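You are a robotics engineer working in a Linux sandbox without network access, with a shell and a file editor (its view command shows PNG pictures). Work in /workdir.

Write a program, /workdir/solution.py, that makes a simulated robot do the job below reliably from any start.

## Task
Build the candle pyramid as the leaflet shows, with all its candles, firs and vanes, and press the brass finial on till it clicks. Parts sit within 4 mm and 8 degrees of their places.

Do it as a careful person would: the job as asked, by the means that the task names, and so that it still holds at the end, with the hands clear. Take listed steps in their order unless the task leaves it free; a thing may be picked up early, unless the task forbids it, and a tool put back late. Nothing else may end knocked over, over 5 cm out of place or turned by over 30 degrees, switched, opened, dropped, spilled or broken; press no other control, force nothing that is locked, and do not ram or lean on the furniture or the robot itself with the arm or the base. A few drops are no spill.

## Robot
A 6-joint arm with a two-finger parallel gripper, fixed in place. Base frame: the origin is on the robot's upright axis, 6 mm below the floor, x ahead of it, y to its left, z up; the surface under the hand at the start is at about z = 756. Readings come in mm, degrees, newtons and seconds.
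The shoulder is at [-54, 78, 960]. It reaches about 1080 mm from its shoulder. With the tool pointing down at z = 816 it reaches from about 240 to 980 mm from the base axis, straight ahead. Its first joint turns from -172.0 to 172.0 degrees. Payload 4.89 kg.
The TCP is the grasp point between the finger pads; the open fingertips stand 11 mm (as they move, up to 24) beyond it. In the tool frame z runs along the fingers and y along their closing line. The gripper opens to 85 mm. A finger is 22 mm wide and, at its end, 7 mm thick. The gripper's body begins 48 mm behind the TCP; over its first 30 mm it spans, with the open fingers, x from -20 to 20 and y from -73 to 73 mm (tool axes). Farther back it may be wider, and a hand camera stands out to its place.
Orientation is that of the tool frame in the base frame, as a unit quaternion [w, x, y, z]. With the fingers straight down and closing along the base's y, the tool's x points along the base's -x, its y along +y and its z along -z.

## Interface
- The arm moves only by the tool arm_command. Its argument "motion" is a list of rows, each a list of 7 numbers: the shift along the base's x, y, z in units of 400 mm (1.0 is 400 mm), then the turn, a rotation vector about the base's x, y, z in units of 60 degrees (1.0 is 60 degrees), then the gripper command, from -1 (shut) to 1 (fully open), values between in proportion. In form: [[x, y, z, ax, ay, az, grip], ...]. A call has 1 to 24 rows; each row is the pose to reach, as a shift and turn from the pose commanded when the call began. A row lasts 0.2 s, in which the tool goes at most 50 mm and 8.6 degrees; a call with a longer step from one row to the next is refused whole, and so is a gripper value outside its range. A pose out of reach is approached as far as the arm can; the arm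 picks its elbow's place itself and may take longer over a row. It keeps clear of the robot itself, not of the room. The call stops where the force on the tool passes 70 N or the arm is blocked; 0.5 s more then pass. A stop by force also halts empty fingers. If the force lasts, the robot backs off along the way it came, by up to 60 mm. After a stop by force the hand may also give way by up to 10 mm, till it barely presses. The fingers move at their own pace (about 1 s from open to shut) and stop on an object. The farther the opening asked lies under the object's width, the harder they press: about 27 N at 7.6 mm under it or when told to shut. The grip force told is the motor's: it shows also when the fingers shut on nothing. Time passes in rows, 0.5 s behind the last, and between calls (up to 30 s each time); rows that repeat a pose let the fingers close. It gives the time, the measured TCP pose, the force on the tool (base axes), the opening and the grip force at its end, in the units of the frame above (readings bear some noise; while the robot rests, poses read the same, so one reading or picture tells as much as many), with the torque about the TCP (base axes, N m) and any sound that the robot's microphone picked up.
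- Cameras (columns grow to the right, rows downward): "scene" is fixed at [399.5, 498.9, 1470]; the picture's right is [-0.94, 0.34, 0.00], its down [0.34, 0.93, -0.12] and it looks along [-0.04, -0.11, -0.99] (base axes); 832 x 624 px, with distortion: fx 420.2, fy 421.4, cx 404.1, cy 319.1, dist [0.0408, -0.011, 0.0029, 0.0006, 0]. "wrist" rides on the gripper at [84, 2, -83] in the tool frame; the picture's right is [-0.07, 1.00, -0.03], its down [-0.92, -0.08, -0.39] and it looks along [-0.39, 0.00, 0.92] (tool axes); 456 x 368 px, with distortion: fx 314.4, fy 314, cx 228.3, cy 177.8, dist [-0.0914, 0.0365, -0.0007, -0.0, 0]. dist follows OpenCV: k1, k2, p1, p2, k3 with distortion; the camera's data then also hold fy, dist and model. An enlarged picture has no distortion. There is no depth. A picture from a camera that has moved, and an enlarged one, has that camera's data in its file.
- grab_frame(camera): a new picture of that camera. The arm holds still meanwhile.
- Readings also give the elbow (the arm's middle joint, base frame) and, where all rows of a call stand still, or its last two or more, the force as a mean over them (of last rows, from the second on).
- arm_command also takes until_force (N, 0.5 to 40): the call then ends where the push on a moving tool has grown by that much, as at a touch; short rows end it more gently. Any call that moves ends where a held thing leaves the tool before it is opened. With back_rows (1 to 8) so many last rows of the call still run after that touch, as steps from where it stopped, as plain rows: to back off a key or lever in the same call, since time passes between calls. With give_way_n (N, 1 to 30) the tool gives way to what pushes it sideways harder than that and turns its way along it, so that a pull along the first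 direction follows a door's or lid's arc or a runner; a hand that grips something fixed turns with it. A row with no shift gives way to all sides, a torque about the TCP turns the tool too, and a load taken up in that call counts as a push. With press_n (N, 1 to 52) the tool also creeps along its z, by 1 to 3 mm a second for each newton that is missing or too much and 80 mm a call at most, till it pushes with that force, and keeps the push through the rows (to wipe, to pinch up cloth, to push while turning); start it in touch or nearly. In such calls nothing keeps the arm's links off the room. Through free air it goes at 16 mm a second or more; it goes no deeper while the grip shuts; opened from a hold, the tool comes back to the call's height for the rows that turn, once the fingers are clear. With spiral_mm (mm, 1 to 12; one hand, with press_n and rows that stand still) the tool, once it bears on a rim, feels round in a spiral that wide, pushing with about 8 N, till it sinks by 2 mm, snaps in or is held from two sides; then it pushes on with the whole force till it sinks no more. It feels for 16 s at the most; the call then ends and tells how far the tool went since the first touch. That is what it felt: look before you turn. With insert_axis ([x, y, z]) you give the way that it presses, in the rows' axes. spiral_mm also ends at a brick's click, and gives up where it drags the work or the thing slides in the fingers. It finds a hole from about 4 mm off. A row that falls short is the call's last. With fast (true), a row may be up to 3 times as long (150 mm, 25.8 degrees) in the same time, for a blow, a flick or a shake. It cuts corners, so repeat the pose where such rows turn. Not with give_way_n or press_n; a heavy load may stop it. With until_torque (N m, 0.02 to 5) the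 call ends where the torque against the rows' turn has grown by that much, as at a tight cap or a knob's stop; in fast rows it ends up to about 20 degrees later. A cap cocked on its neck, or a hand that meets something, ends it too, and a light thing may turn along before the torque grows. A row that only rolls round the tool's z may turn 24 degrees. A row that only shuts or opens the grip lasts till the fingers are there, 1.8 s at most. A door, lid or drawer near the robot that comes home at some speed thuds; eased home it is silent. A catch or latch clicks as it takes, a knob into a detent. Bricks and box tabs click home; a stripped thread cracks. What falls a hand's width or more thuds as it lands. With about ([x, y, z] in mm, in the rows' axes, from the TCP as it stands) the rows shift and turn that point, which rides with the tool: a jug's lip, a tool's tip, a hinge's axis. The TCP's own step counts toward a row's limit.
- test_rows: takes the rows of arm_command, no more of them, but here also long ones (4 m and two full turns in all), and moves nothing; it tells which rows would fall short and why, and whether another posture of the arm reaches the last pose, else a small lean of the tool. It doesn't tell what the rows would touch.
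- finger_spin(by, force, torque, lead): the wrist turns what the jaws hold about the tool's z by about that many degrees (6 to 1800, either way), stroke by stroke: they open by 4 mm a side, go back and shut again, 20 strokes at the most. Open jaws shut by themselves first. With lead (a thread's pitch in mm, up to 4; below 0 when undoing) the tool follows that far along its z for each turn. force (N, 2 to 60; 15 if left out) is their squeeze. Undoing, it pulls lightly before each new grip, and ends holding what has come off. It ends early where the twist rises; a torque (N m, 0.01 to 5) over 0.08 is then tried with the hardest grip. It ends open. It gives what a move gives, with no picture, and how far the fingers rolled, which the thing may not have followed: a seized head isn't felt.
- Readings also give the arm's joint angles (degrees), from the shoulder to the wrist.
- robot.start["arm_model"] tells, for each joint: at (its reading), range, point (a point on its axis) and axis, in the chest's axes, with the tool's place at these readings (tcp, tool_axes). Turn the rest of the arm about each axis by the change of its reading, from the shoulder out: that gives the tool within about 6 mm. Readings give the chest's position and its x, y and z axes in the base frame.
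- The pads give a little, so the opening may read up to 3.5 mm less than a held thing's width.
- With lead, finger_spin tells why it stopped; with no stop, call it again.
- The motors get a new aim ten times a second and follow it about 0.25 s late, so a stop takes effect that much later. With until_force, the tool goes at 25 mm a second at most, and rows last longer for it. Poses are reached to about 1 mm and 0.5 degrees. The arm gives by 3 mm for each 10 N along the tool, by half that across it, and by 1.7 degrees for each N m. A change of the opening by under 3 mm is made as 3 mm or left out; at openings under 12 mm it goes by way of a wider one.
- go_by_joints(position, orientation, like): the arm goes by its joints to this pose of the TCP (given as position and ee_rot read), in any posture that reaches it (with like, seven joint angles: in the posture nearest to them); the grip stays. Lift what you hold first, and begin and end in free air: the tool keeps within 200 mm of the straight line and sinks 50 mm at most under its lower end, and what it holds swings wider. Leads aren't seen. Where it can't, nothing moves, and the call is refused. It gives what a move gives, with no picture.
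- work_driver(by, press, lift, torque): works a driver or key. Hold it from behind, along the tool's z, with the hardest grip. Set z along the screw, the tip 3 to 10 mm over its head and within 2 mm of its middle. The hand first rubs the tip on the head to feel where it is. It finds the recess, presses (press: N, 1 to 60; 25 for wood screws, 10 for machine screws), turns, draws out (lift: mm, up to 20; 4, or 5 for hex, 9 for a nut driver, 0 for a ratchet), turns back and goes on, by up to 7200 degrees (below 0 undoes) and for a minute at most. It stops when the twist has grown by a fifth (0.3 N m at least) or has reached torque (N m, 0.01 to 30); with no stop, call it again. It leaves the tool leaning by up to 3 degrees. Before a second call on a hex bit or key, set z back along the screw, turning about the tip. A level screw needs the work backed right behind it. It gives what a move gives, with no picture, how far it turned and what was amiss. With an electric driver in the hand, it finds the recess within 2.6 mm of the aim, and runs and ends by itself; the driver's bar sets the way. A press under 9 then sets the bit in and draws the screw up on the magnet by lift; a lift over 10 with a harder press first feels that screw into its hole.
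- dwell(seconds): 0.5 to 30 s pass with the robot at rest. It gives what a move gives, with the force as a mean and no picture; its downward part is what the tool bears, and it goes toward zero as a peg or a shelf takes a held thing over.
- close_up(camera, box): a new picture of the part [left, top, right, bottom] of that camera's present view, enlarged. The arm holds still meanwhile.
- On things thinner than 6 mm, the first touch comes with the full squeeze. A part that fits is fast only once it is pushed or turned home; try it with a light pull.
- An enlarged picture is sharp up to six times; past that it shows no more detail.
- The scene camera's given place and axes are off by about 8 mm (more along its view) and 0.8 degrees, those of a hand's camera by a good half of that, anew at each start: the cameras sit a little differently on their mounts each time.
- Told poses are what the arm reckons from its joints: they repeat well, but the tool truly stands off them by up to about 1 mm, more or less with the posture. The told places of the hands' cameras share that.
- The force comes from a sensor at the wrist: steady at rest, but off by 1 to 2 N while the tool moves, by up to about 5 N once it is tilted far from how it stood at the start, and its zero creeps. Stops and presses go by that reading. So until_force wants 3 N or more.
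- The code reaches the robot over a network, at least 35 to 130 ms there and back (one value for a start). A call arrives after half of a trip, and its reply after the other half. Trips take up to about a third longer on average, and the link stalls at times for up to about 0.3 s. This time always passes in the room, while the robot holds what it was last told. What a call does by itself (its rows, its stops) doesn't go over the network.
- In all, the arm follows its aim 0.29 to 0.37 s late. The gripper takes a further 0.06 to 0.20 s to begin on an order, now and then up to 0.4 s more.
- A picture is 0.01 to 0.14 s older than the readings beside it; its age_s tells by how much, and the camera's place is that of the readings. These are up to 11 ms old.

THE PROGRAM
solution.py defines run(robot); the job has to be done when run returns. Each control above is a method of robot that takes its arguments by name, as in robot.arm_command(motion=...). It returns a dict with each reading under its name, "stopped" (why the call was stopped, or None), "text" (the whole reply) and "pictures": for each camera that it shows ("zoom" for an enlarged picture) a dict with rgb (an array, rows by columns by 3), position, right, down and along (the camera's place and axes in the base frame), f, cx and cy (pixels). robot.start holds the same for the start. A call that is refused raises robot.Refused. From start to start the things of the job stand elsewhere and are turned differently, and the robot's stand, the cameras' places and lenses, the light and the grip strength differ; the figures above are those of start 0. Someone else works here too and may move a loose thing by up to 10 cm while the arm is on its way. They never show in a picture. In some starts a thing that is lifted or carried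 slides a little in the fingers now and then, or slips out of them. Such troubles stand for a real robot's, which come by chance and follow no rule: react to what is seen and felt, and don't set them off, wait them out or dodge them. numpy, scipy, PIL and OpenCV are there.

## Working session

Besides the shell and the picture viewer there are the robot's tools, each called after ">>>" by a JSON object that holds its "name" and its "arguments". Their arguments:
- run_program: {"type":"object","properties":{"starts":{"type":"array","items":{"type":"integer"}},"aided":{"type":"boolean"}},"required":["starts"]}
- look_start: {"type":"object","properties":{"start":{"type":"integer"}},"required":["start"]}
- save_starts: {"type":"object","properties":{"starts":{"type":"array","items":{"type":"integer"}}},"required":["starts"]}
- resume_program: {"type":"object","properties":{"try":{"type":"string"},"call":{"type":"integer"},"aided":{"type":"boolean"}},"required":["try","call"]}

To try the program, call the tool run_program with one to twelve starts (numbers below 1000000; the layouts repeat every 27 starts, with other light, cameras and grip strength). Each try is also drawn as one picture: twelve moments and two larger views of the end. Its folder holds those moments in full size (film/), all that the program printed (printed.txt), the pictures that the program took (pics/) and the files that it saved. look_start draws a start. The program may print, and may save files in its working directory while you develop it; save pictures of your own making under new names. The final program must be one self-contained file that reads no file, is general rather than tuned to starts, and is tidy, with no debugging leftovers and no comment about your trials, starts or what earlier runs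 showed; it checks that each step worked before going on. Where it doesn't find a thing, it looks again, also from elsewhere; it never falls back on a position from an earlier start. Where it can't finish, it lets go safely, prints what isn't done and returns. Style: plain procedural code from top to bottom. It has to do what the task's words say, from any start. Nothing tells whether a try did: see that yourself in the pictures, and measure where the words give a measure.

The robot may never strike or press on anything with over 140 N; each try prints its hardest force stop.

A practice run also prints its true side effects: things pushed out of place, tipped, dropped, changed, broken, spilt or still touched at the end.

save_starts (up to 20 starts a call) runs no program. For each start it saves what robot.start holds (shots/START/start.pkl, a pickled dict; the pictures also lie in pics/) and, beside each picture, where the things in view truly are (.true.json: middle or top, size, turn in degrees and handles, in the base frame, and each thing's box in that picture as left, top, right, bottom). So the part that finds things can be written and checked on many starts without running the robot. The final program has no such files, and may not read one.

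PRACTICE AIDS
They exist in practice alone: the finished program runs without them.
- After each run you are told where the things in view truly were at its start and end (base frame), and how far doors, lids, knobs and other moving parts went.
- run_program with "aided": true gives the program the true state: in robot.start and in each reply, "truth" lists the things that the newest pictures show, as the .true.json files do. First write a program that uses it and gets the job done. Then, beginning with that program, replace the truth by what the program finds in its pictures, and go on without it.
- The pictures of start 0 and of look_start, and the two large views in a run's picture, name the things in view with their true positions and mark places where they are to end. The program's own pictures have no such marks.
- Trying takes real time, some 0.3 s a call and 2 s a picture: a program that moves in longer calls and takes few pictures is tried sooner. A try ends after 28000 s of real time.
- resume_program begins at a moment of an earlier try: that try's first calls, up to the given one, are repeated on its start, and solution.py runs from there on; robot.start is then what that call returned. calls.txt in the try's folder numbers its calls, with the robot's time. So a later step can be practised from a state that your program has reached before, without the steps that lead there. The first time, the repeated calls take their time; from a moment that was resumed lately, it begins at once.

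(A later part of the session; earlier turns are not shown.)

```bash
cd /workdir && cat src/10_basics.py src/20_shapes.py src/30_robot.py
```

```text
"""Builds the candle pyramid: finds every part with the hand camera, plans a grasp, fits it and checks it."""
import functools
import itertools

import cv2
import numpy as np
from scipy.optimize import least_squares
from scipy.spatial import ConvexHull, cKDTree
from scipy.spatial.transform import Rotation

# Lengths are in mm and angles in degrees. A pose is a 4 x 4 matrix.
X, Y, Z = np.eye(3)
S = {}  # what is known of the robot and the work


# ---------------------------------------------------------------- poses

def shift(x=0.0, y=0.0, z=0.0):
    pose = np.eye(4)
    pose[:3, 3] = x, y, z
    return pose


def turn(vector):
    pose = np.eye(4)
    pose[:3, :3] = cv2.Rodrigues(np.radians(vector))[0]
    return pose


def inv(pose):
    return np.linalg.inv(pose)


def carry(pose, points):
    return np.asarray(points) @ pose[:3, :3].T + pose[:3, 3]


def norm(vectors):
    return np.sqrt((np.asarray(vectors) ** 2).sum(-1))


def unit(vectors):
    return vectors / np.maximum(norm(vectors), 1e-9)[..., None]


def wrap(angle, period=360):
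    return (angle + period / 2) % period - period / 2


def bearing(vector):
    return np.degrees(np.arctan2(vector[1], vector[0]))


def angle_between(a, b):
    return np.degrees(np.arccos(np.clip((unit(a) * unit(b)).sum(-1), -1, 1)))


def turn_between(a, b):
    return Rotation.from_matrix(b[:3, :3] @ a[:3, :3].T).as_rotvec(degrees=True)


def turn_about(point, vector):
    return shift(*point) @ turn(vector) @ shift(*-np.asarray(point))


def level(pose):
    """The pose with the same place and heading, stood upright."""
    return shift(*pose[:3, 3]) @ turn(Z * bearing(pose[:3, 0]))


def between(a, b, share):
    return shift(*(b[:3, 3] - a[:3, 3]) * share) @ turn_about(a[:3, 3], turn_between(a, b) * share) @ a


def line(a, b, step=45.0):
    """Poses from a (left out) straight to b, no farther apart than one row may go."""
    count = int(max(1, np.ceil(norm(b[:3, 3] - a[:3, 3]) / step), np.ceil(norm(turn_between(a, b)) / 8)))
    return [between(a, b, row / count) for row in range(1, count + 1)]


# ---------------------------------------------------------------- the arm's geometry

def read_arm(start):
    model = start["arm_model"]
    point, axis = np.array(model["point"]), np.array(model["axis"])
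    S["shoulder"] = point[0] + start["chest position"]
    S["offset"] = (point[5] - point[0]) @ axis[1]
    S["upper"], S["fore"] = norm(np.cross(point[[3, 4]] - point[[1, 3]], axis[1]))
    S["wrist"] = abs((point[6] - point[5]) @ axis[5])
    S["hand"] = (np.array(model["tcp"]) - point[5]) @ axis[6]
    S["limits"] = np.delete(model["range"], 2, axis=0)


def posture(poses):
    """Joint angles for tool poses (elbow up), the stretch that the arm has to spare, and the wrist's axes."""
    poses = np.asarray(poses).reshape(-1, 4, 4)
    x, z = poses[:, :3, 0], poses[:, :3, 2]
    centre = poses[:, :3, 3] - S["hand"] * z - S["shoulder"]
    pan = np.arctan2(centre[:, 1], centre[:, 0]) - np.arcsin(np.minimum(1, S["offset"] / norm(centre[:, :2])))
    ahead = np.c_[np.cos(pan), np.sin(pan), 0 * pan]
    side = np.cross(Z, ahead)
    link = unit(np.cross(side, z))
    joint = centre + S["wrist"] * link
    out, up = (joint * ahead).sum(1), joint[:, 2]
    span, a, b = np.hypot(out, up), S["upper"], S["fore"]
    elbow = np.arccos(np.clip((span ** 2 - a * a - b * b) / (2 * a * b), -1, 1))
    lift = np.arctan2(out, up) - np.arctan2(b * np.sin(elbow), a + b * np.cos(elbow))
    bend = lift + elbow - np.arctan2(link[:, 2], -(link * ahead).sum(1))
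    swing = np.arccos(np.clip((side * z).sum(1), -1, 1))
    roll = np.arctan2((np.cross(link, x) * z).sum(1), (link * x).sum(1))
    return np.degrees(np.c_[pan, lift, elbow, bend, swing, roll]), a + b - span, side, link


def pose_at(joints):
    pan, lift, elbow, bend, swing, roll = joints
    return (shift(*S["shoulder"]) @ turn(Z * pan) @ turn(Y * lift) @ shift(0, S["offset"], S["upper"])
            @ turn(Y * elbow) @ shift(z=S["fore"]) @ turn(-Y * bend) @ shift(x=S["wrist"])
            @ turn(X * (90 - swing)) @ turn(Y * 180) @ turn(Z * roll) @ shift(z=S["hand"]))


def reachable(poses, spare=1.0):
    joints, stretch, _, _ = posture(poses)
    inside = ((joints > S["limits"][:, 0] + 2) & (joints < S["limits"][:, 1] - 2)).all(1)
    unfolded = (joints[:, 2] < 152) & (joints[:, 1] > -40) & (abs(joints[:, 4] - 90) < 65)
    return inside & unfolded & (stretch >= spare)


def drawn_in(pose, spare):
    """The pose, moved level toward the robot as far as it takes to leave that much stretch to spare."""
    for _ in range(12):
        short = spare - posture(pose)[1][0]
        if short < 0.02:
            break
        pose = shift(*unit((S["shoulder"] - pose[:3, 3])[:2]) * short) @ pose
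    return pose


def sweep(a, b):
    """Poses from a (left out) to b with all joints turning evenly."""
    first, last = posture([a, b])[0]
    fine = np.array([pose_at(first + (last - first) * t) for t in np.linspace(0, 1, 13)])
    pace = max(max(norm(q[:3, 3] - p[:3, 3]) / 45, norm(turn_between(p, q)) / 7.8) for p, q in zip(fine, fine[1:]))
    count = max(1, int(np.ceil(12 * pace)))
    return [pose_at(first + (last - first) * t) for t in np.arange(1, count) / count] + [b]


# ---------------------------------------------------------------- shapes

def circle(radius, x=0.0, y=0.0):
    angles = np.radians(np.arange(0, 360, 7.5))
    return np.c_[np.cos(angles), np.sin(angles)] * radius + [x, y]


def oblong(x0, x1, y0, y1):
    return np.array([[x0, y0], [x1, y0], [x1, y1], [x0, y1]], float)


def rounded(length, width, radius):
    corners = oblong(length / 2 - radius, radius - length / 2, width / 2 - radius, radius - width / 2)
    return np.vstack([np.roll(circle(radius, *corner), -12 * k, 0)[:13:2] for k, corner in enumerate(corners)])


def ring(outline, z):
    return np.c_[outline, np.full(len(outline), z)]


def prism(outline, bottom, top):
    """A solid is a stack of rings."""
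    return np.array([ring(outline, bottom), ring(outline, top)])


def lathe(profile, x=0.0, y=0.0):
    return np.array([ring(circle(radius, x, y), z) for radius, z in profile])


def spread(starts, ends, step):
    """Points spread evenly over line segments, the segment of each and the length that it stands for."""
    counts = np.ceil(norm(ends - starts) / step).astype(int)
    which = np.repeat(np.arange(len(starts)), counts)
    share = (np.arange(len(which)) - (counts.cumsum() - counts)[which] + 0.5) / counts[which]
    return starts[which] + (ends - starts)[which] * share[:, None], which, norm(ends - starts)[which] / counts[which]


def solid_edges(rings):
    """All edges of a solid: their ends and the normals of the two faces that meet there."""
    onward = np.roll(rings, -1, 1)
    walls = unit(np.cross((onward - rings)[:-1], np.diff(rings, axis=0)))
    lid = np.broadcast_to(unit(np.cross(rings[0], onward[0]).sum(0)), rings[:1].shape)
    faces = np.vstack([-lid, walls, lid])
    return np.vstack([np.stack([rings, onward, faces[:-1], faces[1:]], 2).reshape(-1, 4, 3),
                      np.stack([rings[:-1], rings[1:], walls, np.roll(walls, 1, 1)], 2).swapaxes(0, 1).reshape(-1, 4, 3)])


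def make_shape(solids, holes=(), scale=1.0, step=1.0):
    """Edge points to fit to pictures, convex pieces that hide things, and skin points to keep clear of."""
    solids = [solid * scale for solid in solids]
    edges = [solid_edges(solid) for solid in solids]
    plain = sum(map(len, edges))
    for rim in holes:
        onward = np.roll(rim, -1, 0)
        facing_out = np.broadcast_to(unit(np.cross(rim, onward).sum(0)), rim.shape)
        edges.append(np.stack([rim * scale, onward * scale, facing_out, facing_out], 1))
    edges = np.vstack(edges)
    points, which, lengths = spread(edges[:, 0], edges[:, 1], step)
    planes, skin = [], []
    for solid in solids:
        solid = solid[:, ::3 if solid.shape[1] == 48 and np.ptp(solid[..., 0]) < 40 else 1]
        for pair in zip(solid, solid[1:]):
            if norm(pair[0].mean(0) - pair[1].mean(0)) > 1.6:
                planes.append(np.unique(ConvexHull(np.vstack(pair)).equations.round(4), axis=0))
        closed = np.vstack([0 * solid[:1] + solid[0].mean(0), solid, 0 * solid[:1] + solid[-1].mean(0)])
        for low, high in zip(closed, closed[1:]):
            for share in np.linspace(0, 1, 2 + int(norm(high - low).max() / (2 * step))):
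                hoop = low + (high - low) * share
                skin += [hoop, spread(hoop, np.roll(hoop, -1, 0), 2 * step)[0]]
    skin = np.vstack(skin)
    skin = skin[np.unique(np.floor(skin / (3 * step)), axis=0, return_index=True)[1]]
    corners = np.vstack([solid.reshape(-1, 3) for solid in solids])
    corners = corners[ConvexHull(corners).vertices]
    middle = (corners.min(0) + corners.max(0)) / 2
    return {"points": points, "lengths": lengths, "along": unit(edges[:, 1] - edges[:, 0])[which],
            "faces": edges[which, 2:], "sharp": (angle_between(edges[:, 2], edges[:, 3]) > 35)[which],
            "rim": which >= plain, "planes": np.vstack(planes), "pieces": np.cumsum([0, *map(len, planes[:-1])]),
            "skin": skin, "corners": corners, "middle": middle, "radius": norm(corners - middle).max()}


# The kit at its full size; the base tells the size of the one on the table.
CUPS = [(94, 48), (-94, 48), (94, -48), (-94, -48)]
POSTS = [(68, 0), (-68, 0)]
FIR_SEATS = [turn(Z * angle) @ shift(35, 0, 8) for angle in (0, 120, 240)]
VANE_SEATS = [turn(Z * angle) @ shift(23, 0, 16) for angle in (0, 180, 60, 240, 120, 300)]
RACKS = {"vane rack": (290, 36, 15), "fir rack": (140, 26, 7.6), "candle rack": (171, 28, 15.3),
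         "pillar rack": (150, 28, 14)}
PILLAR = [(4.3, 0), (5.5, 1.5), (5.5, 15), (9.5, 15), (9.5, 29), (5.9, 33), (8.5, 39), (5.9, 44.5), (9, 53)]
PROFILES = {
    "cup": [(16, 0), (16, 0.6), (9.8, 0.6), (9.8, 14.1)],
    "pin": [(12.7, 0), (12.7, 3), (3, 3), (3, 13.6), (1.8, 15)],
    "candle": [(5.5, 0), (7, 1.5), (7, 69.6), (3, 74.1), (0.7, 74.1), (0.7, 81.1)],
    "turntable": [(50, 0), (50, 8), (10.5, 8), (10.5, 34)],
    "fir": [(1.7, 0), (3, 1.3), (3, 7), (11.5, 7), (11.5, 19), (6.5, 28), (9.5, 28), (4, 40), (6.8, 40), (0.6, 55)],
    "shaft": [(3.5, 0), (5, 1.5), (5, 47.6), (7.5, 50), (7.5, 70), (5, 72), (5, 115), (3, 115), (3, 142), (2.2, 143)],
    "pillar": PILLAR + [(radius, 130 - z) for radius, z in PILLAR[::-1]],
    "hub": [(31.8, 0), (31.8, 16)],
    "finial": [(9, 0), (9, 23.9), (3.9, 29.1), (0.6, 36)],
}
BLADE = [(20.9, 8), (82.6, 20), (88.1, 16.9), (93.8, 2.2)]
ROUND = ("candle", "fir", "shaft", "pillar", "finial")
LYING = dict.fromkeys(ROUND, 90) | {"fir": 103}  # how far a round part is tipped when it lies
VANE_ROLL = -30  # how a loose vane comes to rest about its length
# Colours as log(red / green) and log(blue / green): the palest and the deepest shade, and the tolerance.
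COLOURS = {"red": ((1.4, 0), (2.2, 0.3), 0.55), "green": ((-0.5, -0.45), (-0.8, -0.7), 0.3),
           "white": ((0, 0), (0.02, -0.04), 0.12), "orange": ((0.37, -0.38), (0.72, -0.72), 0.22),
           "pale": ((0.05, -0.24), (0.2, -0.52), 0.15), "honey": ((0.15, -0.42), (0.6, -0.85), 0.22),
           "brass": ((0.2, -0.85), (0.45, -2), 0.4), "brown": ((0.28, -0.22), (0.5, -0.42), 0.2),
           "blue": ((-0.06, 0.1), (-0.3, 0.4), 0.12)}
PAINT = {"candle": "red", "fir": "green", "turntable": "white", "shaft": "honey", "vane": "pale", "finial": "brass",
         "leaflet": "white", **dict.fromkeys(RACKS, "brown"),
         **dict.fromkeys(("base", "pillar", "crossbar", "hub"), "orange")}
FAINT = {"finial": 0.6, "fir": 0.8, "pillar": 0.8}  # the share of their edges that show
STEPS = {"candle": 4, "turntable": 1, "fir": 3, "shaft": 1, "pillar": 2, "crossbar": 1, "hub": 1, "vane": 6, "finial": 1}
PERIOD = {"turntable": 120, "hub": 60, "crossbar": 180, **dict.fromkeys(RACKS, 180)}
MAT, MAT_BORDER, MAT_THICKNESS, BASE_THICKNESS = (359, 164), 7, 8, 18


def kit_solids():
    """For each kind of thing, its solids and the rims of its holes."""
    square = ring(oblong(-1, 1, -1, 1) * 3.33, 0)
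    hub_holes = [ring(circle(3.35), 16)] + [carry(seat, square) for seat in VANE_SEATS]
    kit = {kind: ([lathe(PROFILES[kind])], []) for kind in ("candle", "fir", "shaft", "pillar")}
    kit["base"] = ([prism(rounded(229.6, 137.8, 16), -17, 0), lathe(PROFILES["pin"])]
                   + [lathe(PROFILES["cup"], *cup) for cup in CUPS],
                   [ring(circle(5.8, *post), 0) for post in POSTS] + [ring(circle(7.3, *cup), 14.1) for cup in CUPS])
    kit["turntable"] = ([lathe(PROFILES["turntable"])],
                        [ring(circle(5.15), 34)] + [carry(seat, ring(circle(3.25), 0)) for seat in FIR_SEATS])
    kit["crossbar"] = ([prism(rounded(167.7, 25.8, 11.7), 0, 12)],
                       [ring(circle(5.2), 12)] + [ring(circle(5.7, *post), 12) for post in POSTS])
    kit["hub"] = ([lathe(PROFILES["hub"])], hub_holes)
    kit["vane"] = ([prism(oblong(-4.2, 30.4, -5.9, 5.9), 0, 10), prism(oblong(-3, 3, -3, 3), -10.4, 0),
                    carry(shift(z=5) @ turn(X * 27.5), prism([(x, -y) for x, y in BLADE] + BLADE[::-1], -1, 1))], [])
    kit["finial"] = ([lathe(PROFILES["finial"])], [ring(circle(3.3), 0)[::-1]])
    for kind, (length, width, height) in RACKS.items():
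        kit[kind] = ([prism(rounded(length, width, 4), 0, height)], [])
    return kit


def make_shapes(scale):
    S["scale"] = scale
    S["shapes"] = {kind: make_shape(solids, holes, scale) for kind, (solids, holes) in kit_solids().items()}
    S["shapes"]["leaflet"] = make_shape([prism(oblong(-202, 202, 0, 290), -3, 0)], step=3)


def fingertip(width):
    """How far the fingertips stand beyond the TCP at this opening."""
    return np.sqrt(57.15 ** 2 - (width / 2 - 6) ** 2) - 33.15


def finger_boxes(width):
    """Pad, its support and the links of the finger on the tool's +y side, each as its low and its high corner."""
    y, z = width / 2, fingertip(width)
    return np.array([[(-11, y, z - 37.5), (11, y + 7, z)], [(-7.5, y + 7, z - 40), (7.5, y + 13.5, z - 6.5)],
                     [(-14, y + 1, z - 60), (14, y + 25, z - 37)], [(-19, y + 1, -95), (19, y + 42, z - 43)]])


@functools.cache
def hand_shape(width):
    boxes = [prism(oblong(low[0] - 1, high[0] + 1, low[1] - 0.6, high[1] + 1), low[2], high[2] + 1)
             for low, high in finger_boxes(width)]
    return make_shape(boxes + [carry(turn(Z * 180), box) for box in boxes], step=20)


def new_thing(kind, pose):
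    return {"kind": kind, "pose": pose, "shape": S["shapes"][kind], "built": False}


def middle_of(thing):
    return carry(thing["pose"], thing["shape"]["middle"])


def corners_of(thing):
    return carry(thing["pose"], thing["shape"]["corners"])


def others(*left_out):
    return [thing for thing in S["things"] if all(thing is not one for one in left_out)]


def depth_in(thing, points):
    """How deep the points lie inside the thing; outside it this is negative."""
    shape = thing["shape"]
    heights = carry(inv(thing["pose"]), points) @ shape["planes"][:, :3].T + shape["planes"][:, 3]
    return -np.maximum.reduceat(heights, shape["pieces"], 1).min(1)


# ---------------------------------------------------------------- moving and taking pictures

class Mishap(Exception):
    """A step did not go as planned."""


def note(reply):
    """Keeps the readings of a reply."""
    tool = shift(*reply["position"])
    tool[:3, :3] = Rotation.from_quat(np.roll(reply["ee_rot"], -1)).as_matrix()
    S.update(tool=tool, width=reply["grip_width"], force=np.array(reply.get("mean force", reply["force"])))
    S["clicked"] |= any(sound in reply.get("heard", "") for sound in ("snap", "click"))
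    if S["held"]:
        S["held"]["pose"] = tool @ S["held"]["in hand"]
    return reply


def move(path, rest=1, touching=False, **options):
    """Moves the tool through the poses. The reply's "stopped" says why, if it did not get to the end.

    Rows count from the pose last commanded, the aim. In free air the aim is drawn toward the measured pose.
    """
    path = list(path) + [path[-1]] * rest
    for part in np.array_split(np.array(path), -(-len(path) // 24)):
        rows = [[*(pose[:3, 3] - S["aim"][:3, 3]) / 400, *turn_between(S["aim"], pose) / 60, S["grip"] / 42.5 - 1]
                for pose in part]
        try:
            reply = note(S["robot"].arm_command(motion=np.round(rows, 7).tolist(), **options))
        except S["robot"].Refused as refusal:
            raise Mishap(f"a move was refused ({refusal})") from refusal
        if "out of reach" in reply["text"]:
            reply["stopped"] = reply["stopped"] or "out of reach"
        log_reply(reply, options, part[-1], touching)  #DEV
        S["aim"] = between(part[-1], S["tool"], 1 if reply["stopped"] else 0 if touching else 0.3)
        if S["held"] and S["width"] < S["grip"] + 1.5:
            raise Mishap(f"a {forget(S['held'])} slipped out of the fingers")
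        if reply["stopped"]:
            break
    return reply


def set_grip(opening, rest=1):
    S["grip"] = float(np.clip(opening, 0, 85))
    move([S["aim"]], rest, touching=True)


def creep(goal, step, force):
    """Moves straight to the pose in short rows. Tells whether it touched something on the way."""
    return bool(move(line(S["aim"], goal, step), 1, until_force=force)["stopped"])


def camera_pose(picture):
    pose = shift(*picture["position"])
    pose[:3, :3] = Rotation.from_matrix(np.c_[picture["right"], picture["down"], picture["along"]]).as_matrix()
    return pose


def snap(points=None, margin=0.0, camera="wrist"):
    """A picture without distortion, enlarged to show the points and a margin (mm) round them."""
    lens = S["lenses"][camera]
    size = np.array(lens["rgb"].shape[1::-1], float)
    low, high, depth = 0 * size, size, 330
    if points is not None:
        local = carry(inv(S["tool"] @ S["mount"]), points)
        depth = np.maximum(local[:, 2:], 30)
        flat = np.clip(local[:, :2] / depth, -1.2, 1.2)
        spots = flat * (1 + lens["dist"][0] * norm(flat)[:, None] ** 2) * lens["f"] + [lens["cx"], lens["cy"]]
        pad = margin * lens["f"] / depth
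        low, high = np.clip((spots - pad).min(0), 0, size), np.clip((spots + pad).max(0), 0, size)
        half = size * max(((high - low) / size).max(), 1 / 6) / 2
        middle = np.clip((low + high) / 2, half, size - half)
        low, high = middle - half, middle + half
    picture = S["robot"].close_up(camera=camera, box=[int(round(k)) for k in (*low, *high)])["pictures"]["zoom"]
    view = {"rgb": picture["rgb"], "f": picture["f"], "centre": np.array([picture["cx"], picture["cy"]]),
            "eye": camera_pose(picture), "distance": np.mean(depth)}
    if camera == "wrist":
        tool = view["eye"] @ inv(S["told mount"])
        view.update(tool=tool, eye=tool @ S["mount"], width=S["width"])
    return view


def project(view, points):
    local = carry(inv(view["eye"]), points)
    return local[..., :2] / np.maximum(local[..., 2:], 1) * view["f"] + view["centre"], local[..., 2]


def in_picture(view, spots, border=3):
    return ((spots > border) & (spots < np.array(view["rgb"].shape[1::-1]) - 1 - border)).all(-1)


def sample(image, spots):
    """The image's values at an array of pixel places with two leading axes."""
    return cv2.remap(image, spots.astype(np.float32), None, cv2.INTER_LINEAR, borderMode=cv2.BORDER_REPLICATE)


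def pointing_down(yaw):
    return turn(Z * yaw) @ turn(Y * 180)


def viewpoint(target, distance, yaw, lean=(0, 0), aside=0.0):
    """A tool pose from which the hand camera has the target in its free upper middle; it leans out where need be."""
    ray = S["mount"][:3, :3] @ unit(np.array([aside, -0.12, 1]))
    upright = pointing_down(yaw) @ turn([*lean, 0])
    sight = upright[:3, :3] @ ray
    eye = target - sight * distance
    for _ in range(30):
        wanted = unit(target - eye)
        tool = turn(unit(np.cross(sight, wanted)) * angle_between(sight, wanted)) @ upright
        tool[:3, 3] = eye - carry(tool, S["mount"][:3, 3])
        short = 20 - posture(tool)[1][0]
        if short < 2:
            break
        eye = eye + unit((S["shoulder"] - eye) * [1, 1, 0]) * short * 0.6
    return tool
```

```bash
cd /workdir && cat src/35_clear.py src/40_fit.py src/45_search.py
```

```text
# ---------------------------------------------------------------- keeping clear

@functools.cache
def hand_boxes(width):
    """Boxes round the +y half of the hand: finger, palm, body, plug, the camera and its strut."""
    x, _, z = S["mount"][:3, 3]
    body = [[(-a, 0, -160), (a, b, -89)] for a, b in ((38, 19), (31, 31), (19, 38))]
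    return np.vstack([finger_boxes(width), body, [[(-20, 0, -95), (20, 32, -48)], [(-59, 0, -127), (0, 18, -81)],
                                                  [(x - 17, 0, z - 36), (x + 28, 20, z + 7)],
                                                  [(0, 0, z - 55), (x + 10, 14, z - 8)]]])


@functools.cache
def hand_corners(width):
    corners = np.array([corner for box in hand_boxes(width) for corner in itertools.product(*box.T)])
    return np.vstack([corners, corners * [1, -1, 1]])


def beyond_mat(points):
    """How far outside the mat's edge the points lie; over the mat this is negative."""
    return (abs(carry(inv(S["ground"]), points)[..., :2]) - np.array(MAT) * S["scale"]).max(-1)


def over_ground(points):
    return points[..., 2] - S["ground"][2, 3] + MAT_THICKNESS * S["scale"] * (beyond_mat(points) > 2)


def obstacles(*left_out):
    """Points on all known things and on the mat's edge."""
    rim = ring(oblong(-1, 1, -1, 1) * MAT * S["scale"], 0)
    return np.vstack([carry(S["ground"], spread(rim, np.roll(rim, -1, 0), 3)[0])]
                     + [carry(thing["pose"], thing["shape"]["skin"]) for thing in others(*left_out)])


def gap(tool, width, points, enough=12.0):
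    """The least distance from the hand to the points, up to what is enough."""
    boxes, local = hand_boxes(round(width)), carry(inv(tool), points)
    local[:, 1] = abs(local[:, 1])
    near = local[((local > boxes[:, 0].min(0) - enough) & (local < boxes[:, 1].max(0) + enough)).all(1)]
    near = near[(near[:, 2] < enough - 70) | (abs(near[:, 0]) < 20 + enough), None]
    return norm(near - np.clip(near, boxes[:, 0], boxes[:, 1])).min(initial=enough)


def arm_gap(tool, points):
    """The least distance from the wrist and the forearm to the points."""
    (joints,), _, (side,), (link,) = posture(tool)
    wrist = carry(tool, -Z * S["hand"])
    elbow = S["shoulder"] + carry(turn(Z * joints[0]) @ turn(Y * joints[1]), Z * S["upper"])
    chain = np.array([carry(tool, -Z * 180), wrist, wrist + S["wrist"] * link, wrist + S["wrist"] * link - 127 * side, elbow])
    offsets, ways = points[points[:, 2] > chain[:, 2].min() - 90, None] - chain[:-1], np.diff(chain, axis=0)
    shares = np.clip((offsets * ways).sum(-1) / norm(ways) ** 2, 0, 1)
    return norm(offsets - shares[..., None] * ways).min(initial=90) - 55


def way_out(tool):
    """The steepest way up on which what is between the open fingers does not meet them."""
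    return unit(Z - tool[2, 1] * tool[:3, 1])


def climb(pose, height, way=Z):
    """Poses from this one upward; they draw in where the arm would not reach."""
    spare = min(8.0, posture(pose)[1][0])
    return [drawn_in(shift(*way * rise) @ pose, spare) for rise in np.linspace(0, height, 1 + int(np.ceil(height / 28)))]


def load():
    """Points on what is held, in the tool's frame."""
    return carry(S["held"]["in hand"], S["held"]["shape"]["skin"][::7]) if S["held"] else np.zeros((1, 3))


def is_clear(tool, tree, room=12.0):
    """Whether the hand, the arm and what is held keep that far from the tree's points."""
    return (gap(tool, S["width"], tree.data, room) >= room and arm_gap(tool, tree.data) >= room
            and tree.query(carry(tool, load()), distance_upper_bound=room)[0].min() >= room)


def route(goal):
    """A path up, over and down to the goal that keeps the hand, the arm and what is held off all known things."""
    if not S["things"]:
        return sweep(S["aim"], goal)
    hull, tree = np.vstack([hand_corners(round(S["width"])), load()]), cKDTree(obstacles(S["held"]))
    floor = max([S["ground"][2, 3] + 20] + [corners_of(thing)[:, 2].max() for thing in loose(*STEPS) if not S["held"]])
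    for height in floor + np.arange(10, 300, 15):
        up, down = (climb(end, max(0, height - carry(end, hull)[:, 2].min())) for end in (S["aim"], goal))
        over = sweep(up[-1], down[-1])
        if all(is_clear(pose, tree) for a, b in zip(up[-1:] + over, over) for pose in line(a, b, 20)):
            return up[1:] + up[1:][-1:] + over + down[1:][-1:] + down[-2::-1]
    return None


def travel(goal):
    """Goes to the pose by a clear route and tells whether it got there."""
    path = route(goal) if reachable(goal)[0] else None
    return bool(path) and not move(path)["stopped"]


def travel_to_first(goals, room):
    """Goes to the first of the poses that is in reach and has that much room round it. Tells whether it did."""
    tree = cKDTree(obstacles(S["held"]))
    for goal in goals:
        if reachable(goal)[0] and is_clear(goal, tree, room):
            return travel(goal)
    return False


# ---------------------------------------------------------------- fitting shapes to pictures

def hidden(view, points, things):
    """Which of the points the things or the fingers hide from the camera."""
    eye = view["eye"][:3, 3]
    covered = np.zeros(len(points), bool)
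    sights = unit(points - eye)
    for thing in [*things, {"pose": view["tool"], "shape": hand_shape(round(view["width"] * 2) / 2)}]:
        shape, offset = thing["shape"], middle_of(thing) - eye
        near = ~covered & (offset @ offset - (sights @ offset) ** 2 < shape["radius"] ** 2)
        if near.any():
            planes = (shape["planes"] @ inv(thing["pose"])).astype(np.float32)
            here = points[near].astype(np.float32) @ planes[:, :3].T + (planes[:, 3] + np.float32(0.15))
            rise = (eye - points[near]).astype(np.float32) @ planes[:, :3].T
            crossing = -here / np.where(rise == 0, np.float32(1e-9), rise)
            enters = np.maximum.reduceat(np.where(rise < 0, crossing, 0), shape["pieces"], 1)
            leaves = np.minimum.reduceat(np.where(rise >= 0, crossing, 1), shape["pieces"], 1)
            covered[near] = (enters < leaves).any(1)
    return covered


def visible_edges(view, thing, around, most=260):
    """Indices of the thing's edge points that show in the picture, and how surely each shows."""
    shape = thing["shape"]
    to_eye = carry(inv(thing["pose"]), view["eye"][:3, 3]) - shape["points"]
    front = np.einsum("ijk,ik->ij", shape["faces"], to_eye) > 0
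    outline = front[:, 0] != front[:, 1]
    chosen = np.flatnonzero(outline | front[:, 0] & (shape["sharp"] | shape["rim"]))
    spots, depth = project(view, carry(thing["pose"], shape["points"][chosen]))
    seen = in_picture(view, spots) & (depth > 20)
    chosen, depth = chosen[seen], depth[seen]
    pixels = shape["lengths"][chosen] * norm(np.cross(shape["along"][chosen], unit(to_eye[chosen]))) * view["f"] / depth
    chosen = chosen[np.diff(np.floor(np.r_[0, pixels.cumsum()] / max(2.0, pixels.sum() / most))) > 0]
    chosen = chosen[~hidden(view, carry(thing["pose"], shape["points"][chosen]), [thing, *around])]
    return chosen, np.where(outline | shape["rim"], 1.0, 0.5)[chosen]


def slopes(view):
    """The picture as brightness and two colour differences, and its slopes to the right and downward."""
    if "slopes" not in view:
        mix = np.float32([[0.33, 0.34, 0.33], [0.9, -0.9, 0], [0.4, 0.4, -0.8]])
        image = cv2.GaussianBlur(view["rgb"].astype(np.float32) @ mix.T, (0, 0), 0.6 if view["f"] < 600 else 1.0)
        view["slopes"] = image, cv2.Sobel(image, -1, 1, 0) / 8, cv2.Sobel(image, -1, 0, 1) / 8
    return view["slopes"]


def find_edges(view, points, along, reach):
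    """For each edge point, the clearest picture edges beside it: their offsets (mm) along a normal and their clarity."""
    image, right, down = slopes(view)
    spots, depth = project(view, points)
    normal = unit(np.cross(points - view["eye"][:3, 3], along))
    across = (normal @ view["eye"][:3, :3])[:, :2]
    pixel = depth * norm(across) / view["f"]
    across = unit(across).astype(np.float32)[:, None]
    span = int(np.clip(reach / np.median(pixel), 3, 70)) + 1
    steps = np.arange(-span, span + 1)
    places = spots[:, None] + steps[:, None] * across
    gx, gy = sample(right, places), sample(down, places)
    slope = norm(gx * across[..., :1] + gy * across[..., 1:])
    sideways = norm(gy * across[..., :1] - gx * across[..., 1:])
    before, at, after = slope[:, :-2], slope[:, 1:-1], slope[:, 2:]
    strength = np.maximum(at - 1.5 * sideways[:, 1:-1], 0) * (at > before) * (at >= after)
    strength /= 1.5 + 0.03 * sample(image, places[:, span - 3:span + 4:2])[..., 0].mean(1, keepdims=True)
    offsets = (steps[1:-1] + np.clip((after - before) / 2 / np.maximum(2 * at - before - after, 1e-6), -1, 1))
    best = np.argsort(-strength, 1)[:, :5]
    strength = np.take_along_axis(strength, best, 1)
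    return normal, np.take_along_axis(offsets, best, 1) * pixel[:, None], strength ** 2 / (1 + strength ** 2), pixel


def gather_edges(thing, views, edges, reach):
    rows = []
    for view, (chosen, trust) in zip(views, edges):
        if len(chosen) > 5:
            points = carry(thing["pose"], thing["shape"]["points"][chosen])
            along = thing["shape"]["along"][chosen] @ thing["pose"][:3, :3].T
            rows.append((points, trust / max(1, len(chosen) / 60), *find_edges(view, points, along, reach)))
    return [np.concatenate(column) for column in zip(*rows)]


def fit(thing, views, slack=(5, 5, 5, 8, 8, 8), reach=3.0, frame=None, around=(), growth=0.0):
    """A copy of the thing, moved so that its edges lie on those in the pictures.

    slack says how far it may be off along and about the axes of the frame; growth does so for its size.
    The copy's "support" is the share of its visible edges that were found.
    """
    frame = shift(*middle_of(thing)) if frame is None else frame
    stiffness = 1 / np.maximum(np.r_[slack[:3], np.radians(slack[3:]), growth], 1e-6) ** 2
    start, found, change = thing["pose"], dict(thing, support=0.0, shown=0.0), np.zeros(7)
    reaches = [r for r in reach / 1.7 ** np.arange(6) if r > 0.6] + [0.5, 0.5]
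    for stage, tolerance in enumerate(reaches):
        if stage % 2 == 0:
            edges = [visible_edges(view, found, around) for view in views]
        columns = gather_edges(found, views, edges, 1.6 * tolerance)
        if not columns:
            return dict(thing, support=0.0, shown=0.0)
        points, trust, normal, offsets, clarity, pixel = columns
        local, normal = carry(inv(frame), points) - change[:3], normal @ frame[:3, :3]
        jacobian = np.c_[normal, np.cross(local, normal), (local * normal).sum(1)]
        width, step, rows = np.hypot(0.6 * tolerance, 0.7 * pixel)[:, None], np.zeros(7), np.arange(len(points))
        for _ in range(4):
            merit = clarity / (1 + ((offsets - (jacobian @ step)[:, None]) / width) ** 2 / 2) ** 2
            best = merit.argmax(1)
            weight = trust * merit[rows, best] / (0.3 ** 2 + (0.7 * pixel) ** 2)
            step = np.linalg.solve(jacobian.T * weight @ jacobian + np.diag(stiffness),
                                   jacobian.T * weight @ offsets[rows, best] - stiffness * change)
        change += step
        moved = shift(*change[:3]) @ turn(np.degrees(change[3:6])) @ np.diag([*[1 + change[6]] * 3, 1])
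        found.update(pose=frame @ moved @ inv(frame) @ start, shown=trust.sum(),
                     support=trust @ merit[rows, best] / trust.sum())
    return found


def calibrate(views):
    """Finds how the hand camera truly sits from points that several pictures share, and returns those points."""
    sift = cv2.SIFT_create(1500, contrastThreshold=0.01, enable_precise_upscale=True)
    rays, marks = [], []
    for view in views:
        keys, descriptions = sift.detectAndCompute(cv2.cvtColor(view["rgb"], cv2.COLOR_RGB2GRAY), None)
        rays.append(ring((np.reshape([key.pt for key in keys], (-1, 2)) - view["centre"]) / view["f"], 1))
        marks.append(descriptions)
    pairs, sights = [], []
    for i, j in itertools.combinations([k for k in range(len(views)) if len(rays[k]) > 10], 2):
        matches = [a for a, b in cv2.BFMatcher().knnMatch(marks[i], marks[j], k=2) if a.distance < 0.7 * b.distance]
        for match in sorted(matches, key=lambda m: m.distance)[:200]:
            pairs.append((i, j))
            sights.append((rays[i][match.queryIdx], rays[j][match.trainIdx]))
    pairs, sights, tools = np.array(pairs), unit(np.array(sights)), np.array([view["tool"] for view in views])

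    def mount(change):
        return S["told mount"] @ shift(*change[:3]) @ turn(change[3:] / 6)

    def meet(change):
        eyes = (tools @ mount(change))[pairs]
        a, b = np.einsum("npij,npj->pni", eyes[..., :3, :3], sights)
        gap, normal = eyes[:, 1, :3, 3] - eyes[:, 0, :3, 3], np.cross(a, b)
        miss = 400 * (normal * gap).sum(1) / np.maximum(np.hypot(norm(np.cross(gap, a)), norm(np.cross(gap, b))), 1)
        distance = (np.cross(gap, b) * normal).sum(1) / np.maximum(norm(normal), 1e-6) ** 2
        return miss, eyes[:, 0, :3, 3] + a * distance[:, None], norm(normal)

    change = np.zeros(6)
    for limit, spread_px in ((20, 3), (4, 0.7), (1.2, 0.3)):
        miss, points, parallax = meet(change)
        good = (abs(miss) < limit) & (abs(points[:, 2] - TABLE_HEIGHT - 80) < 140) & (parallax > 0.15)
        pairs, sights = pairs[good], sights[good]
        change = least_squares(lambda c: np.r_[meet(c)[0], c / 30], change, loss="cauchy", f_scale=spread_px).x
    S["mount"] = mount(change)
    for view in views:
        view["eye"] = view["tool"] @ S["mount"]
    return meet(change)[1]


# ---------------------------------------------------------------- searching pictures for things

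CELL = 2.5
LEVELS = np.r_[-8:44:4, 44:165:8]  # heights over the mat at which the pictures are laid on one another


def likeness(view, colour):
    """How well each pixel matches one of the kit's colours, from 0 to 1. Brass must also outshine what is round it."""
    if colour not in view:
        pale, deep, tolerance = map(np.float32, COLOURS[colour])
        logs = np.log(view["rgb"] + np.float32(6))
        offset = logs[..., [0, 2]] - logs[..., 1:2] - pale
        share = np.clip(offset @ (deep - pale) / ((deep - pale) @ (deep - pale)), 0, 1)
        match = 1 / (1 + (norm(offset - share[..., None] * (deep - pale)) / tolerance) ** 4)
        if colour == "brass":
            yellow, shrink = cv2.subtract(view["rgb"][..., 1], view["rgb"][..., 2]), view["distance"] / view["f"] / 2.2
            usual = cv2.medianBlur(cv2.resize(yellow, None, fx=shrink, fy=shrink, interpolation=cv2.INTER_AREA), 21)
            match *= np.clip((np.float32(yellow) - cv2.resize(usual, yellow.shape[::-1])) / 35, 0, 1)
        view[colour] = np.uint8(255 * match)
    return view[colour] / np.float32(255)


def clues(view):
    """Per pixel: whether it is free of the fingers, its edges by their doubled compass angle, and its colour matches."""
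    if "clues" not in view:
        image, gx, gy = slopes(view)
        cos2, sin2 = (gx * gx - gy * gy).sum(-1), 2 * (gx * gy).sum(-1)
        angle, slope = np.arctan2(sin2, cos2) / 2, np.hypot(cos2, sin2) ** 0.5
        across = np.stack([np.cos(angle), np.sin(angle)], -1)
        spots = np.stack(np.indices(angle.shape)[::-1], -1)
        crest = (slope >= sample(slope, spots + across)) & (slope >= sample(slope, spots - across))
        strength = (slope * crest / (2.5 + 0.04 * cv2.blur(image[..., 0], (5, 5)))) ** 3
        normal = np.dstack([across, -((spots - view["centre"]) * across).sum(-1) / view["f"]])
        normal = normal @ (inv(S["ground"]) @ view["eye"])[:3, :3].T
        compass = 2 * np.arctan2(normal[..., 1], normal[..., 0])
        blur = 1.6 * view["f"] / 330
        edges = np.dstack([np.cos(compass), np.sin(compass)]) * (strength / (1 + strength))[..., None]
        free = np.ones(angle.shape, np.uint8)
        for (low, high), side in itertools.product(finger_boxes(view["width"]), (1, -1)):
            corners = np.array(list(itertools.product(*zip(low - 1.5, high + 1.5)))) * [1, side, 1]
            cv2.fillConvexPoly(free, cv2.convexHull(project(view, carry(view["tool"], corners))[0].astype(np.int32)), 0)
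        layers = [free, cv2.GaussianBlur(edges, (0, 0), blur) * 2.3 * blur, *(likeness(view, c) for c in COLOURS)]
        view["clues"] = (np.dstack(layers) * free[..., None]).astype(np.float32)
    return view["clues"]


def stack_clues(views, low, high, levels=LEVELS):
    """The mean of all pictures' clues for each level and each cell of a patch of the ground."""
    size = np.ceil((np.array(high) - low) / CELL).astype(int)
    total = np.zeros((len(levels), size[1], size[0], 3 + len(COLOURS)), np.float32)
    for view in views:
        lens = np.array([[view["f"], 0, view["centre"][0]], [0, view["f"], view["centre"][1]], [0, 0, 1]])
        for layer, z in zip(total, levels):
            to_picture = lens @ (inv(view["eye"]) @ S["ground"] @ shift(*low, z))[:3, [0, 1, 3]] * [CELL, CELL, 1]
            layer += cv2.warpPerspective(clues(view), to_picture, size, flags=cv2.INTER_LINEAR | cv2.WARP_INVERSE_MAP)
        del view["clues"]
    total /= total[..., :1] + np.float32(0.2)
    cells = np.stack(np.indices(size[::-1])[::-1], -1) * CELL + low
    return {"maps": np.ascontiguousarray(np.moveaxis(total, -1, 0)), "levels": np.array(levels), "cells": cells,
            "frame": S["ground"]}


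def correlate(stack, channel, points, weights):
    """For each cell, the weighted sum of one clue at the points, were their origin in that cell."""
    maps = stack["maps"][channel]
    rows, columns = maps.shape[1:]
    total = np.zeros((rows, columns), np.float32)
    levels = abs(points[:, 2:] - stack["levels"]).argmin(1)
    for (x, y), k, weight in zip(np.round(points[:, :2] / CELL).astype(int), levels, np.float32(weights)):
        total[max(0, -y):rows - max(0, y), max(0, -x):columns - max(0, x)] += (
            maps[k, max(0, y):rows + min(0, y), max(0, x):columns + min(0, x)] * weight)
    return total


def scan(stack, kind, rests, allowed, count, yaws):
    """The likeliest poses of a kind of thing that rests in one of the given ways in the allowed cells."""
    shape = S["shapes"][kind]
    best, which, poses = np.zeros(allowed.shape, np.float32), np.zeros(allowed.shape, int), []
    skin = shape["skin"][np.linspace(0, len(shape["skin"]) - 1, 29).astype(int)]
    for rest in rests:
        upward = shape["faces"] @ rest[2, :3] > 0.05
        chosen = np.flatnonzero((upward[:, 0] != upward[:, 1]) | upward[:, 0] & (shape["sharp"] | shape["rim"]))
        lengths = (shape["lengths"] * (1 + shape["rim"]))[chosen].cumsum()
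        chosen = chosen[np.searchsorted(lengths, np.arange(0.5, 47) / 47 * lengths[-1])]
        for yaw in yaws if kind not in ROUND or rest[2, 2] < 0.99 else [0]:
            pose = turn(Z * yaw) @ shift(*-carry(rest, shape["middle"])[:2]) @ rest
            points = carry(pose, shape["points"][chosen])
            compass = 2 * np.radians(bearing(pose[:3, :3] @ shape["along"][chosen].T) + 90)
            edges = correlate(stack, 1, points, np.cos(compass) / 47) + correlate(stack, 2, points, np.sin(compass) / 47)
            colour = correlate(stack, 3 + list(COLOURS).index(PAINT[kind]), carry(pose, skin), np.full(29, 1 / 29))
            score = (edges + 0.1) * (colour + 0.1)
            which[score > best] = len(poses)
            best = np.maximum(best, score)
            poses.append(pose)
    best *= allowed
    peaks = sorted(zip(*np.nonzero((best == cv2.dilate(best, np.ones((7, 7)))) & (best > 0.04))), key=lambda at: -best[at])
    return [(best[at], stack["frame"] @ shift(*stack["cells"][at]) @ poses[which[at]]) for at in peaks[:count]]


def resting(kind, rotation):
    """The pose, so turned, in which the thing just touches the plane z = 0."""
    return shift(z=-carry(rotation, S["shapes"][kind]["corners"])[:, 2].min()) @ rotation


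def lying_vane(roll):
    poses = [resting("vane", turn(Y * pitch) @ turn(X * roll)) for pitch in range(-15, 16)]
    return min(poses, key=lambda pose: carry(pose, [35, 0, 5])[2])


def rest_groups(kind):
    """The ways in which a kind of thing may rest, in groups from the usual to the rare."""
    if kind == "vane":
        return [[resting(kind, turn(Y * 3))], [lying_vane(roll) for roll in range(-90, 91, 22)],
                [lying_vane(roll) for roll in range(110, 251, 28)]]
    if kind in ROUND:
        tilts = [[0], [90, 103], [75, 60, 45, 25, 120]]
        return [[resting(kind, turn(Y * tilt)) for tilt in group] for group in tilts]
    leaning = [turn(Y * (7 if kind == "crossbar" else 14)) @ turn(Z * spin) for spin in
               {"crossbar": (0,), "hub": (0, 30), "turntable": (0, 40, 80)}[kind]]
    over = {"crossbar": turn(X * 90), "hub": turn(Y * 90), "turntable": turn(Y * 147)}[kind]
    return [[np.eye(4)], [resting(kind, rotation) for rotation in leaning], [resting(kind, over)]]


def judge(thing, views, around):
    """Gives a fitted thing its merit, from 0 to 1, by its edges and its colour."""
    skin = thing["shape"]["skin"]
    points = carry(thing["pose"], skin[np.linspace(0, len(skin) - 1, 97).astype(int)])
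    matches = [0.0]
    for view in views:
        spots = project(view, points)[0]
        seen = in_picture(view, spots)
        seen[seen] = ~hidden(view, points[seen], around)
        if seen.any():
            matches += list(sample(likeness(view, PAINT[thing["kind"]]), spots[None, seen])[0])
    edges = thing["support"] / FAINT.get(thing["kind"], 1) * min(1, thing["shown"] / 20)
    in_use = thing["built"] or S["held"] is not None
    return dict(thing, merit=edges * np.clip(np.mean(matches) / 0.6, 0.75 * in_use, 1))


def overlap(a, b):
    if norm(middle_of(a) - middle_of(b)) > a["shape"]["radius"] + b["shape"]["radius"]:
        return False
    same = a["kind"] == b["kind"]
    return (depth_in(b, carry(a["pose"], a["shape"]["skin"][::3])) > (-3 if same else -0.5)).mean() > 0.33


def accept(guesses, enough, sure=0.5):
    """Takes the best guesses for what is missing. One that is not sure has to stand a closer look first."""
    for guess in sorted(guesses, key=lambda one: -one["merit"]):
        if guess["merit"] > enough and missing(guess["kind"]) and not any(overlap(guess, known) for known in S["things"]):
            if guess["merit"] > sure or measure(guess, facing(middle_of(guess))):
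                S["things"].append(guess)
                continue
            for twin in guesses:
                if norm(middle_of(twin) - middle_of(guess)) < 8 and abs(twin["pose"][:3, 2] @ guess["pose"][:3, 2]) > 0.9:
                    twin["merit"] *= twin["kind"] != guess["kind"]


def search(kinds, views, low, high):
    """Adds to the known things those that are missing, as far as the pictures show them on this patch of ground."""
    stack = stack_clues(views, low, high)
    cells = carry(S["ground"], np.dstack([stack["cells"], np.zeros(stack["cells"].shape[:2])]))
    edge, on_base = beyond_mat(cells), (abs(carry(inv(S["base"]["pose"]), cells)[..., :2]) < [115, 70]).all(-1)
    on_table = edge > -25
    for leaflet in loose("leaflet"):
        on_table &= (abs(carry(inv(level(leaflet["pose"])), cells)[..., :2] - [0, 200]) > 195).any(-1)
    floors = [(0, edge < 25), (-MAT_THICKNESS, on_table), (BASE_THICKNESS, on_base)]
    leads, guesses = {}, []
    for rarity, enough in enumerate((0.38, 0.33, 0.24)):
        for kind in filter(missing, kinds):
            period = PERIOD.get(kind, 360) if rarity == 0 else 360
            yaws = np.arange(0, period, np.clip(200 // S["shapes"][kind]["radius"], 2, 10))
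            scans = [found for height, allowed in floors if allowed.any() for found in scan(
                stack, kind, shift(z=height * S["scale"]) @ rest_groups(kind)[rarity], allowed, 12 + 3 * missing(kind), yaws)]
            leads[kind, rarity] = [new_thing(kind, pose) for _, pose in sorted(scans, key=lambda found: -found[0])]
        for (kind, _), waiting in leads.items():
            fresh = [thing for thing in waiting if missing(kind) and not any(overlap(thing, known) for known in S["things"])]
            guesses += [judge(fit(thing, views, (5, 5, 4, 10, 10, 10), around=S["things"]), views, S["things"])
                        for thing in fresh[:2 * missing(kind) + 2]]
            waiting[:] = fresh[2 * missing(kind) + 2:]
        accept(guesses, enough)


def missing(kind):
    return STEPS.get(kind, 1) - sum(thing["kind"] == kind for thing in S["things"])
```

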